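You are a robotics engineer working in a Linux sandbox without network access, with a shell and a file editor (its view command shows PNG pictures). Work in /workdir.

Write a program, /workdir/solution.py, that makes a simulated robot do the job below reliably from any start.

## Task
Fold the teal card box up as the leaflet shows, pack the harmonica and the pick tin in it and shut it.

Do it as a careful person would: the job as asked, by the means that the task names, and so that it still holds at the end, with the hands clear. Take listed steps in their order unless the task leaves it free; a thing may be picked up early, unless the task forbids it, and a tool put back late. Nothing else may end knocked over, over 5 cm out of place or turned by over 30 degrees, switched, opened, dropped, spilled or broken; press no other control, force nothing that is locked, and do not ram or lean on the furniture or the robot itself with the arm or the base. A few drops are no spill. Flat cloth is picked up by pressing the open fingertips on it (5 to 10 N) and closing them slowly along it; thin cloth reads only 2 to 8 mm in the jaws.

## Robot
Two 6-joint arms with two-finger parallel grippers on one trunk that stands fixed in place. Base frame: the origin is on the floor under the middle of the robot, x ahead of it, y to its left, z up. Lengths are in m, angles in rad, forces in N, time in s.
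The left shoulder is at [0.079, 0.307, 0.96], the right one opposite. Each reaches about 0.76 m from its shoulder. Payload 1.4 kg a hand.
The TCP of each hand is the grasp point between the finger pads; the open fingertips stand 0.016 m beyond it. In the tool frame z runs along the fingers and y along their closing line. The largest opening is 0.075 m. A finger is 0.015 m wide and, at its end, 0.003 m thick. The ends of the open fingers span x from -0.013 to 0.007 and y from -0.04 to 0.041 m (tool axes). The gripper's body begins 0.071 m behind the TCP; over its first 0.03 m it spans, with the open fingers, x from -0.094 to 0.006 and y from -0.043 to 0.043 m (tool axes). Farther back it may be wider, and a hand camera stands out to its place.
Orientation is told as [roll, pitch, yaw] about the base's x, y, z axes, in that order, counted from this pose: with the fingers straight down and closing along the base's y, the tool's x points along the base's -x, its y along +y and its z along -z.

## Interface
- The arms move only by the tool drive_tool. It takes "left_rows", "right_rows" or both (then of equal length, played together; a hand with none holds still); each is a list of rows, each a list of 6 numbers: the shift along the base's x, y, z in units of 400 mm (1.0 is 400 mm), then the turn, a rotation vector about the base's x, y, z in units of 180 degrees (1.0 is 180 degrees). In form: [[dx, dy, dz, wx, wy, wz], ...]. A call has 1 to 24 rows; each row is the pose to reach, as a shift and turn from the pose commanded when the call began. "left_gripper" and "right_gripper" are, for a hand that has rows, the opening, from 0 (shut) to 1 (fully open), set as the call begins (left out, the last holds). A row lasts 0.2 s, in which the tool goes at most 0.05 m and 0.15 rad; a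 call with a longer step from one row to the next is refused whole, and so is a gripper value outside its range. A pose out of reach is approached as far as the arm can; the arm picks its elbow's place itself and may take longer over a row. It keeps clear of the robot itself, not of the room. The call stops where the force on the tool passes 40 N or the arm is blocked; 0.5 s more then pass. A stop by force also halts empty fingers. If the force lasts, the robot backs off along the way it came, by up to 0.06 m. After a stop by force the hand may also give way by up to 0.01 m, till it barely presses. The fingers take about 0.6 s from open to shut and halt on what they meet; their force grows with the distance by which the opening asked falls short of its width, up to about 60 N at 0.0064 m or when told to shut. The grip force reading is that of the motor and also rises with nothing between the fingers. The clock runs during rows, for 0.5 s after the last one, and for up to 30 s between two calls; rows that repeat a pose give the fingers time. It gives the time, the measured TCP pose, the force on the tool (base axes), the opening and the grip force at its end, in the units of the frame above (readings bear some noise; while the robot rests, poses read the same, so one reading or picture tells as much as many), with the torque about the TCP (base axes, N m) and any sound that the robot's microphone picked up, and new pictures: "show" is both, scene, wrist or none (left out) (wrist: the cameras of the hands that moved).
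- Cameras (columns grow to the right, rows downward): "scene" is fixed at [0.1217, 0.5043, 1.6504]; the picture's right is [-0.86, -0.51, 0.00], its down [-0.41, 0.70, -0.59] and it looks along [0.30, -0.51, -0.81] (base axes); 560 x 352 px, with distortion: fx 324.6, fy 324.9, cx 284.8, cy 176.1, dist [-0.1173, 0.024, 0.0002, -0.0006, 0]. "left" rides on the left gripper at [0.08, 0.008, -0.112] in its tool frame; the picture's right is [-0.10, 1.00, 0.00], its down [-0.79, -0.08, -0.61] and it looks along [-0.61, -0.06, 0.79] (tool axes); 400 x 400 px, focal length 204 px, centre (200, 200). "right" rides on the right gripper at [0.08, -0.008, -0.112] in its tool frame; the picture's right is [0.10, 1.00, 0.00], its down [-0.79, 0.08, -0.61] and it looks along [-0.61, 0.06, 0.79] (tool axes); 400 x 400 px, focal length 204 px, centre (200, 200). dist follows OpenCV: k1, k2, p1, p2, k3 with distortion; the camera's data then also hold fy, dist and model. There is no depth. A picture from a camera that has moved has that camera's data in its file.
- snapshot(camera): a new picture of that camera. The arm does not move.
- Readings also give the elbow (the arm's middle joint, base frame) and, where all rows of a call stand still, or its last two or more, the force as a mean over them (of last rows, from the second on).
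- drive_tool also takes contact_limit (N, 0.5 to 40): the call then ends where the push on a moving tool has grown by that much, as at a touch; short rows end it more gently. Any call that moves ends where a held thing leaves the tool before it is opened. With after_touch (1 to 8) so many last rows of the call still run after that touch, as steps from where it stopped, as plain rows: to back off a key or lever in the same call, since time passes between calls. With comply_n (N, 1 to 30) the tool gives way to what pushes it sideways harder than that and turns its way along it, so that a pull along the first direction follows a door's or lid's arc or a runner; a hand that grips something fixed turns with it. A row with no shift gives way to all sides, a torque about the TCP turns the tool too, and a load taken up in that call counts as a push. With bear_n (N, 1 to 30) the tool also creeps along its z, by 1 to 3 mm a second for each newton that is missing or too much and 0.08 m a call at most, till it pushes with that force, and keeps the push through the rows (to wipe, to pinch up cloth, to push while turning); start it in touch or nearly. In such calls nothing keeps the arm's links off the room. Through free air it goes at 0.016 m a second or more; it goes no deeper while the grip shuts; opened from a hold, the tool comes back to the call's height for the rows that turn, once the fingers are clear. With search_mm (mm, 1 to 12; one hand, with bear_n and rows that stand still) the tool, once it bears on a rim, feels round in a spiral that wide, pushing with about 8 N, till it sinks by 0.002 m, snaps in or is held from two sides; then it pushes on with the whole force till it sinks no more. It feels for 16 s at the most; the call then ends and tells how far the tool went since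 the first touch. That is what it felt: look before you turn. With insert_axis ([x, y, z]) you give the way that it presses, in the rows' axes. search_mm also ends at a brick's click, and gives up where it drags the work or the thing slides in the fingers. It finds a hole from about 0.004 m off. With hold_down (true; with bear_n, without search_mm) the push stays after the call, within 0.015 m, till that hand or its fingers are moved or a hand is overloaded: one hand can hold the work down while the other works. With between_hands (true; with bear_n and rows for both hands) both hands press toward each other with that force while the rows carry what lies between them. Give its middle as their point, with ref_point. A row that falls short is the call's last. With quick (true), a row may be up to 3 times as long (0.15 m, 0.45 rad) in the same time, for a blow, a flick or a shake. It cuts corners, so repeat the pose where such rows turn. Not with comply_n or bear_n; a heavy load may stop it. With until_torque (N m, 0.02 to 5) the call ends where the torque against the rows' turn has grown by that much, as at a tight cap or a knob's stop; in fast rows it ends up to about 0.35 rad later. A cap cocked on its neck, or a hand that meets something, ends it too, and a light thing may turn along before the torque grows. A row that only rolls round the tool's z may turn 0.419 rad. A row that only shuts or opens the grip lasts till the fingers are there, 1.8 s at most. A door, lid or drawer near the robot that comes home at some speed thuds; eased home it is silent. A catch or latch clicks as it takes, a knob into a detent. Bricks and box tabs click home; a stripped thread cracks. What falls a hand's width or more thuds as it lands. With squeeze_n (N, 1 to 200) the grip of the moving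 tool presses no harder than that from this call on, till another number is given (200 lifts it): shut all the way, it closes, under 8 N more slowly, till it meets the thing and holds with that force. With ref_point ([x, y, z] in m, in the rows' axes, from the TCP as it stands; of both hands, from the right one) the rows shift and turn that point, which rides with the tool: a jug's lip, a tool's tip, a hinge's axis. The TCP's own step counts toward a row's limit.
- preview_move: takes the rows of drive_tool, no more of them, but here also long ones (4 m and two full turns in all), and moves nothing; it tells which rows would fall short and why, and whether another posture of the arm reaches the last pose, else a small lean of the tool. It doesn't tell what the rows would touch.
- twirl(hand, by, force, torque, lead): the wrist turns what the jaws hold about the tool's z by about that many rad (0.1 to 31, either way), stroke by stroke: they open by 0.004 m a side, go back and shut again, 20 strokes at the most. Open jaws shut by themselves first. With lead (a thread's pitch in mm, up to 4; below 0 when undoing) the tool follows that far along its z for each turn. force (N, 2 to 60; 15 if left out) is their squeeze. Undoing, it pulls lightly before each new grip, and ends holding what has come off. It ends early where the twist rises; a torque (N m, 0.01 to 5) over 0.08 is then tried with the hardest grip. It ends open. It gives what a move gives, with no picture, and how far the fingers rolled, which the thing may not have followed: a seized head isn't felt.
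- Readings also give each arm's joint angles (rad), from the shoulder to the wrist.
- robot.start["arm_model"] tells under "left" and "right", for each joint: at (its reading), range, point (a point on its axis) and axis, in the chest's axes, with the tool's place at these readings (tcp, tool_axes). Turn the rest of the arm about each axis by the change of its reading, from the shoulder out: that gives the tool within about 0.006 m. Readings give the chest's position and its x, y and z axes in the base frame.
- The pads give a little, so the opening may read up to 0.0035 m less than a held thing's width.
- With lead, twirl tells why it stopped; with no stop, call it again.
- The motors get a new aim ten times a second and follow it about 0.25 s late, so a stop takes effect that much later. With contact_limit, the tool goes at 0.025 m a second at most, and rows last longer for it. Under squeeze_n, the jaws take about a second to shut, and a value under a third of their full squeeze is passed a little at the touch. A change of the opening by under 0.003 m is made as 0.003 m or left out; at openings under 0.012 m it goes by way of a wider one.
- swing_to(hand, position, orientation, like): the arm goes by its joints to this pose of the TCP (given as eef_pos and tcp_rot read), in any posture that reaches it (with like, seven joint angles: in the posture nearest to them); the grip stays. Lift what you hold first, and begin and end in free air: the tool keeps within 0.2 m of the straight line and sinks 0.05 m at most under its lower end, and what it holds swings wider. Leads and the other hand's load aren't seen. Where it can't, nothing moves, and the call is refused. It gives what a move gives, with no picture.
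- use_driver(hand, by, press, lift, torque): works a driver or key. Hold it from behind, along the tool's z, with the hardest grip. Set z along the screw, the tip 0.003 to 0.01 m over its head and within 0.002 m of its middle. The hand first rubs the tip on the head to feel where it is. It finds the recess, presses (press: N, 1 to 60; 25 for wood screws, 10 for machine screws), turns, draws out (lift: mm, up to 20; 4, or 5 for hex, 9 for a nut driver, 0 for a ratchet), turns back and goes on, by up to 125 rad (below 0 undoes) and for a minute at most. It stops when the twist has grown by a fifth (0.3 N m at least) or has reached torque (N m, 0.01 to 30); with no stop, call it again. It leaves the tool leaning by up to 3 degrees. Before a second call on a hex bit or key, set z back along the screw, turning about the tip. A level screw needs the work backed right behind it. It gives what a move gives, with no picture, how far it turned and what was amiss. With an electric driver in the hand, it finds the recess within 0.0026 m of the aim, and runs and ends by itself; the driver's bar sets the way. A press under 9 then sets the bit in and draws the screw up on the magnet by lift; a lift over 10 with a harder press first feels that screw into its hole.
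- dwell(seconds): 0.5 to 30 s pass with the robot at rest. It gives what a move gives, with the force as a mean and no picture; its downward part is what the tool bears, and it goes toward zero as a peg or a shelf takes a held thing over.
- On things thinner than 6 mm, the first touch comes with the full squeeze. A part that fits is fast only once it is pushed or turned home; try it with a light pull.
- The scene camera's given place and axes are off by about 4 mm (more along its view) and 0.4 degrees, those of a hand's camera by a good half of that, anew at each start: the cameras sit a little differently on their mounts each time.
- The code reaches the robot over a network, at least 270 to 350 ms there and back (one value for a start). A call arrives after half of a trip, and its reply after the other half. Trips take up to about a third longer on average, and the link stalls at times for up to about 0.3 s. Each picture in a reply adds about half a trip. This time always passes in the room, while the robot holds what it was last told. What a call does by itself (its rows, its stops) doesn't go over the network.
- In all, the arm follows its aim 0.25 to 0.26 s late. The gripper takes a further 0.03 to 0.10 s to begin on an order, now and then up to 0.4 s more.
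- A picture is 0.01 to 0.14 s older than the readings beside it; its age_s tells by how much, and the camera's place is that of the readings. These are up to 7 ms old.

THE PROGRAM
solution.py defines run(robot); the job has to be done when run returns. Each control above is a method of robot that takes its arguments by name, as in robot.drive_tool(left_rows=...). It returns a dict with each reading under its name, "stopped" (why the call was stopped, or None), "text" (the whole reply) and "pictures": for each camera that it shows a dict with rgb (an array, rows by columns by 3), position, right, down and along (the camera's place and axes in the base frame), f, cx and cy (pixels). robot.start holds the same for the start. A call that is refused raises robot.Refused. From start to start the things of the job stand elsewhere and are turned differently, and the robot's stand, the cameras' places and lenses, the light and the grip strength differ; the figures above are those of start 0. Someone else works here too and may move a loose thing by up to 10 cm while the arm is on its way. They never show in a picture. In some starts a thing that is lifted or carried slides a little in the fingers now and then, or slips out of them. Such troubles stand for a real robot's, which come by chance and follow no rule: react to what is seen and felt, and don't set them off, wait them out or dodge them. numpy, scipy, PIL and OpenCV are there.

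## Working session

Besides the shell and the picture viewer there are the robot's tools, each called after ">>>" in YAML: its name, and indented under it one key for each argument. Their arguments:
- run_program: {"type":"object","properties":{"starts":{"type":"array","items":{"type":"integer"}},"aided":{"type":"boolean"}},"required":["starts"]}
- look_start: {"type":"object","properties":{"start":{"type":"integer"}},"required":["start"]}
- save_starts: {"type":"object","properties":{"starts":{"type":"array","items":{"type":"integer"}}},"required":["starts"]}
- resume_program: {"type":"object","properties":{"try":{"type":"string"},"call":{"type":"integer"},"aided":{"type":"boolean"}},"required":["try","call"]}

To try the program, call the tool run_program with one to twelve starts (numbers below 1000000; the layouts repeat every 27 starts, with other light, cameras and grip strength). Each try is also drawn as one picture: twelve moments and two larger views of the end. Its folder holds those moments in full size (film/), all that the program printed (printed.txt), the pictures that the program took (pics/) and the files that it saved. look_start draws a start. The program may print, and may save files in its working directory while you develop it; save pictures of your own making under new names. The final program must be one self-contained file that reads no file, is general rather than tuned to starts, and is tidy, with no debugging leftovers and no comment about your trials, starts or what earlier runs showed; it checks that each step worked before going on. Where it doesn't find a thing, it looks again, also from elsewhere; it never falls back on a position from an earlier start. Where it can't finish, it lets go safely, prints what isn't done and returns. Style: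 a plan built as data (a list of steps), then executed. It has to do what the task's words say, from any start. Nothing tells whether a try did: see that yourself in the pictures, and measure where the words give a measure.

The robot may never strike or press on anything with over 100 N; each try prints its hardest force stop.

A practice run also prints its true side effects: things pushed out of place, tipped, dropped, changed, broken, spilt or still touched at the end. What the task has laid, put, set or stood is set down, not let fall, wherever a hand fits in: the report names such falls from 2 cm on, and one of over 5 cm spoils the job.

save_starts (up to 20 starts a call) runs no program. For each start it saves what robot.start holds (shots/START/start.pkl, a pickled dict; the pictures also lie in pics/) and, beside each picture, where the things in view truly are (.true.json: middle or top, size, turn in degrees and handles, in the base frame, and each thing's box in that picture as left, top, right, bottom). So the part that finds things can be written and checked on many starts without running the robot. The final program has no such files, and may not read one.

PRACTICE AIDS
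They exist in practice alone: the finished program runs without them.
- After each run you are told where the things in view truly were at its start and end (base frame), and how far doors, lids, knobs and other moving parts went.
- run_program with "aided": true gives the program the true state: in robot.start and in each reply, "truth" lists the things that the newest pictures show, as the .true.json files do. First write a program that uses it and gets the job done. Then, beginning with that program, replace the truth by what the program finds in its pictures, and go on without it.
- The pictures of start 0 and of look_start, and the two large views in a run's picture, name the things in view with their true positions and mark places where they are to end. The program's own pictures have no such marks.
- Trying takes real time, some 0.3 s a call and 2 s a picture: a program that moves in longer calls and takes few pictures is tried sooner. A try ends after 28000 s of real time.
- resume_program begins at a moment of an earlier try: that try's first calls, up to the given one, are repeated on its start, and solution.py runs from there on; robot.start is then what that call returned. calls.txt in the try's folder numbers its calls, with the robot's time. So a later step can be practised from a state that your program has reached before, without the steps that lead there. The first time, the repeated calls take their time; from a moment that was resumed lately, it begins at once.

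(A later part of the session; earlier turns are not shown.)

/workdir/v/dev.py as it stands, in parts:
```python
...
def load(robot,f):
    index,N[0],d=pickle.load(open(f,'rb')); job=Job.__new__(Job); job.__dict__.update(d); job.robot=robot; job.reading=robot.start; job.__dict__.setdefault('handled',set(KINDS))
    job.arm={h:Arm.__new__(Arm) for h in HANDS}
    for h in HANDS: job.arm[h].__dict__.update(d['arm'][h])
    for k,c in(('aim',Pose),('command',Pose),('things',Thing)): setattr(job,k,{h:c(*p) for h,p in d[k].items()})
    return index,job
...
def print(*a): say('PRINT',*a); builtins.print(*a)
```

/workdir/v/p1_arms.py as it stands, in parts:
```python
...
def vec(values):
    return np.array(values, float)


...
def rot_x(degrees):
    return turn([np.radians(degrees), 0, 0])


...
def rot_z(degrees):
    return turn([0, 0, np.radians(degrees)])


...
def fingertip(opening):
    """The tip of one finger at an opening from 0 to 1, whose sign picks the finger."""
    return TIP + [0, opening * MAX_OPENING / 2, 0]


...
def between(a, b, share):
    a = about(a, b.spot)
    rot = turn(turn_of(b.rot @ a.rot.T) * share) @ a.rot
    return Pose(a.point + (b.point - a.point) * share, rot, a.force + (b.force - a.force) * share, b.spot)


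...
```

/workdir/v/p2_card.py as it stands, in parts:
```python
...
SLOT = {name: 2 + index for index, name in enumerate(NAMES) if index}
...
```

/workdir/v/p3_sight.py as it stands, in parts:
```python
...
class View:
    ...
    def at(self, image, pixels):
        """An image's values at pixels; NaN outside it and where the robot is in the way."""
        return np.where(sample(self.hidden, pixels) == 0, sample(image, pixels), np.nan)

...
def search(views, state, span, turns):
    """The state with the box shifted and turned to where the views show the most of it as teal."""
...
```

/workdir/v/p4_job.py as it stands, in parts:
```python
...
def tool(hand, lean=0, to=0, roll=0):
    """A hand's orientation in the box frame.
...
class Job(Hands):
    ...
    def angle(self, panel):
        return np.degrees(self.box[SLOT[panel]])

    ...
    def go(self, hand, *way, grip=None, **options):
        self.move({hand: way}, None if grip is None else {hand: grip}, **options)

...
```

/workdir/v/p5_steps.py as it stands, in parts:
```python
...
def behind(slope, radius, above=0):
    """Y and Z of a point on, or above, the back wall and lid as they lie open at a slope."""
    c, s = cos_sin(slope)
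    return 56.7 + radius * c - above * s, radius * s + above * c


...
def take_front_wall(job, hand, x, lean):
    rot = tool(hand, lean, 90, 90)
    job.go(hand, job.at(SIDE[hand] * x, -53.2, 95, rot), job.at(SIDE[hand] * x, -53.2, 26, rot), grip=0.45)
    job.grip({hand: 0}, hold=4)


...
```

```bash
cd /workdir; python3 - <<'E'
import glob,re
for f in sorted(glob.glob('runs/1[01]*/log.txt')):
    t=open(f).read(); out=[]
    for part in re.split(r'(?m)^== ',t)[1:]:
        name=part.split('\n')[0]
        if any(k in name for k in('back wall','wing','flap')):
            s=re.findall(r'(?:TRUE|SEEN).*',part)
            if s:
                bw=re.search(r' bw=(-?\d+)',s[-1]); out.append(('B' if 'back' in name else 'F' if 'flap' in name else 'w')+(bw[1] if bw else '?'))
    if out: print(f[5:-8].replace('start',''),*out,end=' | ')
E
sed -n 1,108p v/p2_card.py
```

```text
102_108 B22 w22 w22 F36 | 102_110 B22 w20 w20 F35 | 102_112 B23 w22 w23 F36 | 102_114 B23 w21 w21 F36 | 102_116 B23 w22 w21 F37 | 102_117 B24 w22 w23 F37 | 102_119 B24 w22 w22 F37 | 102_121 B25 w22 w22 F35 | 102_122 B22 w21 w21 F36 | 102_126 B22 w20 w21 F36 | 102_129 B24 w22 w22 F38 | 102_132 B22 w19 w19 F32 | 104_142 B24 w23 w23 F? | 104_150 B? B4 B? w? w16 F29 | 104_151 B23 w22 w22 F39 | 107_163 B24 w23 w24 F39 | 107_169 B24 w23 w23 F38 | 107_175 B25 w24 w24 F? | 107_177 B25 w25 w24 F38 | 107_179 B23 w22 w23 F39 | 107_184 B24 w23 w23 F? | 107_185 B24 w22 w23 F37 | 107_187 B23 w22 w? F? | 107_188 B25 w23 w23 F38 | 107_204 B26 w24 w24 F38 | 111_187 B24 w22 w22 F38 | 111_216 B25 w24 w23 F38 | 111_218 B25 w23 w23 F? | 111_220 B? w? w24 F? | 111_222 B24 w23 w23 F37 | 111_224 B24 w23 w23 F40 | 111_225 B25 w24 w24 F? | 111_227 B24 w24 w24 F38 | 111_230 B24 w23 w23 F38 | 111_234 B23 w22 w22 F? | 111_237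 B24 w23 w24 F37 | 111_240 B24 w22 w22 F39 | 119_309 B25 w24 w24 F37 | 119_321 B22 w21 w21 F17 F15 F10 F9 F8 | 

# ---------------------------------------------------------------- the card box

THICKNESS = 0.0016
Panel = namedtuple('Panel', 'parent crease axis outline')


def mirrored(outline):
    return [(-x, y) for x, y in outline[::-1]]


def across(half):
    return half + mirrored(half)


SIDE_WALL = [(86.5, -53.3), (134, -53.3), (134, 53.3), (86.5, 53.3)]
FRONT_EAR = [(89, -53.3), (89, -111.6), (122.3, -111.6), (132.2, -92), (132.2, -53.3)]
BACK_EAR = [(89, 53.3), (131.8, 53.3), (131.8, 87.4), (122.1, 106.5), (89, 106.5)]
WING = [(82, 108), (90, 110), (99.5, 117.9), (109.4, 130.7), (120.8, 151.8), (120.8, 184.2), (82, 200.2)]
PANELS = {
    'base': Panel(None, (0, 0), (1, 0), across([(86.5, -56.5), (86.5, 56.7)])),
    'right side': Panel('base', (86.5, 0), (0, -1), SIDE_WALL),
    'left side': Panel('base', (-86.5, 0), (0, 1), mirrored(SIDE_WALL)),
    'right front ear': Panel('right side', (110, -53.3), (-1, 0), FRONT_EAR),
    'left front ear': Panel('left side', (-110, -53.3), (-1, 0), mirrored(FRONT_EAR)),
    'right back ear': Panel('right side', (110, 53.3), (1, 0), BACK_EAR),
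    'left back ear': Panel('left side', (-110, 53.3), (1, 0), mirrored(BACK_EAR)),
    'front wall': Panel('base', (0, -56.5), (-1, 0), across([(87, -103.8), (87, -56.5)])),
    'wall top': Panel('front wall', (0, -103.8), (-1, 0), across([(84.5, -110.5), (84.5, -103.8)])),
    'inner wall': Panel('wall top', (0, -110.5), (-1, 0), across([(81.5, -155.5), (84.4, -110.5)])),
    'back wall': Panel('base', (0, 56.7), (1, 0), across([(87, 56.7), (87, 103.6)])),
    'lid': Panel('back wall', (0, 103.6), (1, 0), across([(83, 103.6), (83, 206.8)])),
    'lid flap': Panel('lid', (0, 206.8), (1, 0), across([(77.3, 206.8), (65.6, 245.2)])),
    'right lid wing': Panel('lid', (82, 155), (0, -1), WING),
    'left lid wing': Panel('lid', (-82, 155), (0, 1), mirrored(WING)),
}
NAMES = list(PANELS)
BLANK_MIDDLE = vec([0, 0.044, 0])

# The box's state is a vector: x, y, yaw, and then the angle of each panel's crease.
SLOT = {name: 2 + index for index, name in enumerate(NAMES) if index}
LOCKED = {'left side': 89, 'right side': 89, 'left front ear': 90, 'right front ear': 90,
          'front wall': 89.5, 'wall top': 87, 'inner wall': 92}


def flat_blank(x, y, yaw):
    return np.r_[x, y, yaw, np.zeros(len(SLOT))]


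def refolded(state, angles):
    state = state.copy()
    for panel, angle in angles.items():
        state[SLOT[panel]] = np.radians(angle)
    return state


def is_standing(state):
    """Whether the front wall stands upright, which it only does with the inner wall locked."""
    return state[SLOT['front wall']] > np.radians(80)


def panel_frames(state):
    """The turn and shift of each panel from its place in the flat blank."""
    rots, shifts = [turn([0, 0, state[2]])], [vec([state[0], state[1], TABLE + THICKNESS / 2])]
    for name in NAMES[1:]:
        panel = PANELS[name]
        parent, crease = NAMES.index(panel.parent), vec([*panel.crease, 0]) / 1000
        local = turn(vec([*panel.axis, 0]) * state[SLOT[name]])
        rots.append(rots[parent] @ local)
        shifts.append(shifts[parent] + rots[parent] @ (crease - local @ crease))
    return vec(rots), vec(shifts)


def placed(frames, points, owners):
    return np.einsum('nij,nj->ni', frames[0][owners], points) + frames[1][owners]


def sample_edges():
    """Points along all panels' outlines, their outward normals, their panels, and the panels' bounds."""
    points, normals, owners, bounds = [], [], [], []
    for index, name in enumerate(NAMES):
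        outline, lines = vec(PANELS[name].outline) / 1000, []
        for a, b in zip(outline, np.roll(outline, -1, 0)):
            normal = unit([b[1] - a[1], a[0] - b[0]])
            lines.append([*normal, normal @ a])
            for x, y in np.linspace(a, b, max(1, int(norm(b - a) / 0.004)) + 2)[1:-1]:
                if name == 'inner wall' and normal[1] < -0.99:
                    y = -0.1574 if 0.032 < abs(x) < 0.064 else -0.1544  # the two tabs
                points.append([x, y, 0])
                normals.append([*normal, 0])
                owners.append(index)
        bounds.append(vec(lines))
    return vec(points), vec(normals), np.array(owners), bounds


EDGE, EDGE_NORMAL, EDGE_OWNER, BOUNDS = sample_edges()


def cast(frames, origin, rays):
    """The distance along each ray to each panel, infinite where it misses."""
    distances = np.full((len(rays), len(NAMES)), np.inf)
    for index, (rot, shift, bounds) in enumerate(zip(*frames, BOUNDS)):
        start, local = (origin - shift) @ rot, rays @ rot
        length = -start[2] / np.where(abs(local[:, 2]) < 1e-9, 1e-9, local[:, 2])
        inside = ((start[:2] + local[:, :2] * length[:, None]) @ bounds[:, :2].T < bounds[:, 2] + 3e-4).all(1)
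        distances[inside & (length > 0), index] = length[inside & (length > 0)]
    return distances
```

```bash
cd /workdir; cat v/t8.py; cat > v/exp.py <<'E'
def probe(job):
    STEP[0]='flap'
    rot = tool('left', 35, 90, 90)
    slope = job.angle('back wall') + 0.75 * job.angle('lid')
    def hook(angle, force, below=22, beyond=0, opening=0.8):
        y, z = behind(angle, 188)
        return job.at(-30, y + beyond, z - below, rot_x(np.interp(angle, (45, 80), (10, 0))) @ rot, (0, -force, 0), fingertip(opening))
    job.go('left', job.at(-150, 60, 170, tool('left', 35, 85, 45)), step=0.045)
    take_front_wall(job, 'right', 50, 44)
    job.go('right', job.aim['right']._replace(force=vec([0, 0, -3])))
    job.go('left', hook(slope, 0, -45, 16), hook(slope, 0, 22, 16), grip=0.8)
    W=list(map(hook, np.linspace(slope + 2, 86, 5), (3.5, 2.5, 1.5, 1, 1)))
    job.go('left',W[0],step=.02)
    for k in (.25,.5,.75,1): job.go('left',between(W[0],W[1],k),step=.02)
    job.go('left',W[2],step=.02)
E
v/mk "resume='auto',only=probe,spy=['flap'],cams=['left','right']"; rm v/exp.py
```

```text
import pickle,numpy as np,cv2,sys,glob
R=[r for r in pickle.load(open(glob.glob(f'/workdir/runs/{sys.argv[1]}*/rec.pkl')[0],'rb')) if r['kind']=='view' and str(r['n']) in sys.argv[2:]]
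ims=[]
for r in R:
    im=cv2.resize(np.array(r['picture']['rgb']).astype('uint8'),(400,400)); cv2.putText(im,f"{r['n']}{r['name'][0]}",(2,14),0,.55,(255,255,0)); ims.append(im)
while len(ims)%3: ims.append(ims[0]*0)
cv2.imwrite('/workdir/v/m.png',np.vstack([np.hstack(ims[i:i+3]) for i in range(0,len(ims),3)])[:,:,::-1])
```

>>> resume_program:
  try: "119_start321"
  call: 229
  aided: true

```text
start 321: the program ran to its end; ended at 521 s after 33 calls; force stops 0; side effects: gift box front is still touched; gift box inner is still touched; gift box flap is still touched; picture: runs/120_start321/film.png
truly, at the start (base frame, m): teal card box middle [0.477, -0.08, 0.751], turned -2.0 degrees; harmonica middle [0.427, 0.28, 0.76], turned -36.0 degrees; teal card box inside top [0.477, -0.078, 0.753], turned -2.0 degrees; pick tin middle [0.435, -0.279, 0.759], turned -88.0 degrees; teal card box left front ear middle [0.364, -0.158, 0.751], turned to -0.0 degrees (shut 90.0, open 0.0); teal card box left lid wing middle [0.384, 0.081, 0.751], turned to 0.0 degrees (shut 90.0, open 0.0); teal card box left back ear middle [0.37, 0.004, 0.751], turned to 0.0 degrees (shut 90.0, open 0.0); teal card box left side middle [0.367, -0.076, 0.751], turned to -0.0 degrees (shut 90.0, open 0.0); teal card box inner wall middle [0.472, -0.213, 0.751], turned to -0.0 degrees (shut 90.0, open 0.0); teal card box wall top middle [0.473, -0.187, 0.751], turned to -0.0 degrees (shut 90.0, open 0.0); teal card box front wall middle [0.474, -0.16, 0.751], turned to -0.0 degrees (shut 90.0, open 0.0); teal card box lid middle [0.483, 0.075, 0.751], turned to -0.0 degrees (shut 90.0, open 0.0); teal card box lid flap middle [0.485, 0.146, 0.751], turned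 to 0.0 degrees (shut 90.0, open 0.0); teal card box back wall middle [0.48, 0.0, 0.751], turned to -0.0 degrees (shut 90.0, open 0.0); teal card box right front ear middle [0.584, -0.166, 0.751], turned to -0.0 degrees (shut 90.0, open 0.0); teal card box right lid wing middle [0.582, 0.074, 0.751], turned to 0.0 degrees (shut 90.0, open 0.0)
truly, at the end (base frame, m): teal card box middle [0.348, -0.004, 0.751], turned -90.0 degrees; harmonica middle [0.427, 0.28, 0.76], turned -36.0 degrees; teal card box inside top [0.349, -0.004, 0.753], turned -90.0 degrees; teal card box lid flap middle [0.52, -0.005, 0.875], turned to 0.9 degrees (shut 90.0, open 0.0); teal card box right side middle [0.347, -0.091, 0.775], turned to 89.2 degrees (shut 90.0, open 0.0); teal card box wall top middle [0.294, -0.004, 0.799], turned to 89.9 degrees (shut 90.0, open 0.0); teal card box inner wall middle [0.297, -0.004, 0.775], turned to 90.7 degrees (shut 90.0, open 0.0); teal card box front wall middle [0.291, -0.004, 0.775], turned to 89.8 degrees (shut 90.0, open 0.0); teal card box left lid wing middle [0.463, 0.076, 0.835], turned to 93.6 degrees (shut 90.0, open 0.0); teal card box lid middle [0.473, -0.005, 0.822], turned to 6.3 degrees (shut 90.0, open 0.0); teal card box right back ear middle [0.403, -0.065, 0.775], turned to 85.3 degrees (shut 90.0, open 0.0); teal card box right lid wing middle [0.462, -0.086, 0.835], turned to 93.2 degrees (shut 90.0, open 0.0); teal card box back wall middle [0.422, -0.004, 0.767], turned to 42.1 degrees (shut 90.0, open 0.0); teal card box left back ear middle [0.403, 0.056, 0.775], turned to 85.4 degrees (shut 90.0, open 0.0); teal card box left side middle [0.348, 0.083, 0.775], turned to 89.2 degrees (shut 90.0, open 0.0); box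 leaflet middle [0.818, -0.119, 0.883], turned -99.0 degrees
truly, parts that move: teal card box left front ear turns from 90 (shut) to 0 (open) degrees: -0 at the start, -27.9 to 149.4 on the way, 89.6 at the end; teal card box left lid wing turns from 90 (shut) to 0 (open) degrees: 0 at the start, -0.1 to 172 on the way, 93.6 at the end; teal card box left back ear turns from 90 (shut) to 0 (open) degrees: 0 at the start, -27.9 to 149.4 on the way, 85.4 at the end; teal card box left side turns from 90 (shut) to 0 (open) degrees: -0 at the start, -0 to 146.2 on the way, 89.2 at the end; teal card box inner wall turns from 90 (shut) to 0 (open) degrees: -0 at the start, -0 to 105.1 on the way, 90.7 at the end; teal card box wall top turns from 90 (shut) to 0 (open) degrees: -0 at the start, -0 to 90 on the way, 89.9 at the end; teal card box front wall turns from 90 (shut) to 0 (open) degrees: -0 at the start, -0 to 92 on the way, 89.8 at the end; teal card box lid turns from 90 (shut) to 0 (open) degrees: -0 at the start, -2.2 to 6.3 on the way, 6.3 at the end
```

```bash
cd /workdir; cp v/final_118.py solution.py; cut -c1-150 runs/120_start321/log.txt | tail -26; python3 v/t8.py 120 242 245 248 243 246 249
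```

```text
resume /workdir/runs/119_start321/state_229.pkl
#230 493s l -150,59,169 aim -150,60,170 f 0,0,0 w0.0 | 
      spy (348,-5,-91.0) lbe=84 wt=90 iw=89 
#233 496s r 50,-53,28 aim 50,-53,26 f 0,0,0 w33.9 | 
      spy (348,-5,-91.0) lbe=84 wt=90 iw=89 
#236 500s r 50,-53,27 aim 50,-53,26 f 0,0,0 w8.8 | 
      spy (350,-5,-90.0) lbe=84 wt=90 
#239 502s r 51,-54,26 aim 50,-53,26 f 0,0,-3 w8.8 | 
      spy (350,-5,-90.0) lbe=84 wt=90 
#242 506s l -31,250,48 aim -30,248,45 f 0,0,0 w60.5 | 
      spy (350,-5,-90.0) lbe=84 wt=90 bw=14 
#245 508s l -31,235,55 aim -30,230,51 f 0,-3,0 w60.9 | 
      spy (348,-4,-90.0) lbe=84 wt=90 bw=17 l=-2 
#248 511s l -31,232,66 aim -30,223,62 f 0,-3,0 w60.5 | 
      spy (348,-4,-90.0) lbe=84 wt=90 
#251 513s l -31,227,79 aim -30,217,73 f 0,-3,0 w60.5 | 
      spy (348,-4,-90.0) lbe=84 wt=90 bw=23 
#254 515s l -31,221,92 aim -30,210,84 f -0,-3,0 w60.5 | 
      spy (348,-4,-90.0) lbe=84 wt=90 bw=26 
#257 517s l -31,215,102 aim -30,204,95 f -0,-2,0 w60.5 | 
      spy (348,-4,-90.0) lbe=84 wt=90 bw=28 l=4 
#260 520s l -31,183,143 aim -30,166,131 f 0,-1,0 w60.5 | 
      spy (348,-4,-90.0) wt=90 bw=42 l=6 
real 70s
```

View /workdir/v/m.png

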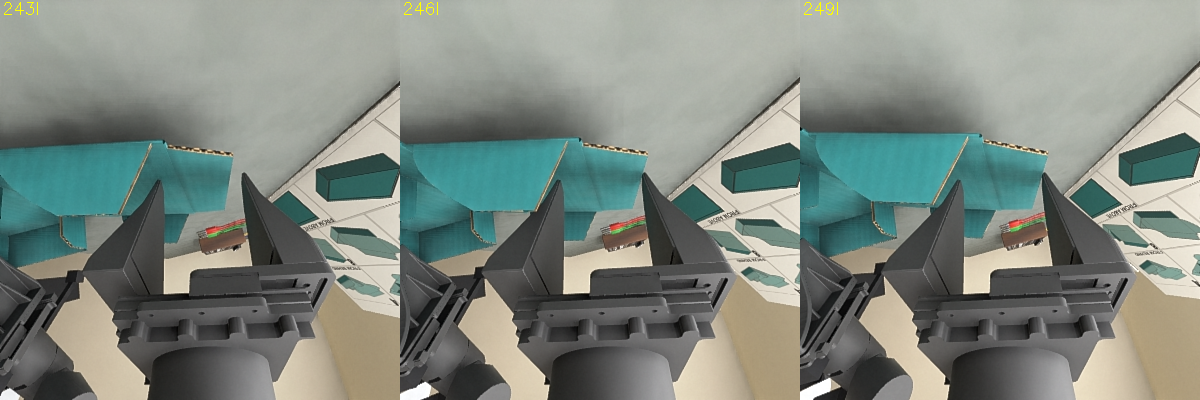

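```bash
cd /workdir; python3 - <<'E'
exec(open('/workdir/v/off.py').read())
rot = tool('left', 35, 90, 90)
for phi in (0,25,-25):
    R=rot_x(10)@rot@rot_z(phi); print(phi,'inner minus outer finger',R@[0,-60,0],'camera',R@[80,-30,-128])
out=[]
for f in sorted(glob.glob('/workdir/runs/1[01]*/rec.pkl')):
    T=[r for r in pickle.load(open(f,'rb')) if r['kind']=='track' and 'shut' in r['step']]
    if T: s=np.degrees(T[-1]['result']); out.append((round(s[SLOT['back wall']],1),round(s[SLOT['lid']],1)))
print(sorted((round(float(a+b),1),float(a)) for a,b in out))
E
grep -n "==" runs/119_start321/log.txt | tail -5; grep -h -A30 "shut the lid" runs/111_*/log.txt | grep "f 0,0,-13" | cut -d'|' -f2
```

```text
0 inner minus outer finger [  0.    -59.088 -10.419] camera [-138.95   -39.783   52.86 ]
25 inner minus outer finger [-20.771 -51.027 -23.766] camera [-143.196   -3.203   56.291]
-25 inner minus outer finger [ 20.771 -56.078   4.881] camera [-122.424  -72.321   58.873]
[(46.4, 34.1), (102.8, 53.3), (103.0, 52.2), (103.9, 53.6), (174.2, 87.9), (180.1, 86.6), (180.1, 87.9), (180.3, 86.5), (180.4, 86.5), (180.4, 86.6), (180.4, 86.7), (180.4, 86.7), (180.4, 86.9), (180.4, 87.2), (180.5, 86.6), (180.5, 86.9), (180.5, 87.0), (180.6, 86.5), (180.6, 86.6), (180.6, 86.8), (180.6, 86.8), (180.6, 86.9), (180.7, 86.6), (180.7, 86.6), (180.7, 86.7), (180.7, 86.7), (180.7, 86.8), (180.8, 87.1), (181.0, 86.8), (181.3, 88.0), (181.4, 87.3), (181.4, 88.2), (181.4, 88.5), (181.5, 87.9), (181.5, 88.6), (181.5, 88.7), (181.6, 87.7), (181.6, 88.5), (181.7, 87.7), (181.8, 87.4), (181.9, 87.6), (182.4, 87.4), (182.5, 87.2)]
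239:== [229] fold the lid flap (real 720s)
256:== [245] fold the lid flap (real 783s)
273:== [261] fold the lid flap (real 853s)
290:== [277] fold the lid flap (real 925s)
307:== [293] fold the lid flap (real 993s)
```

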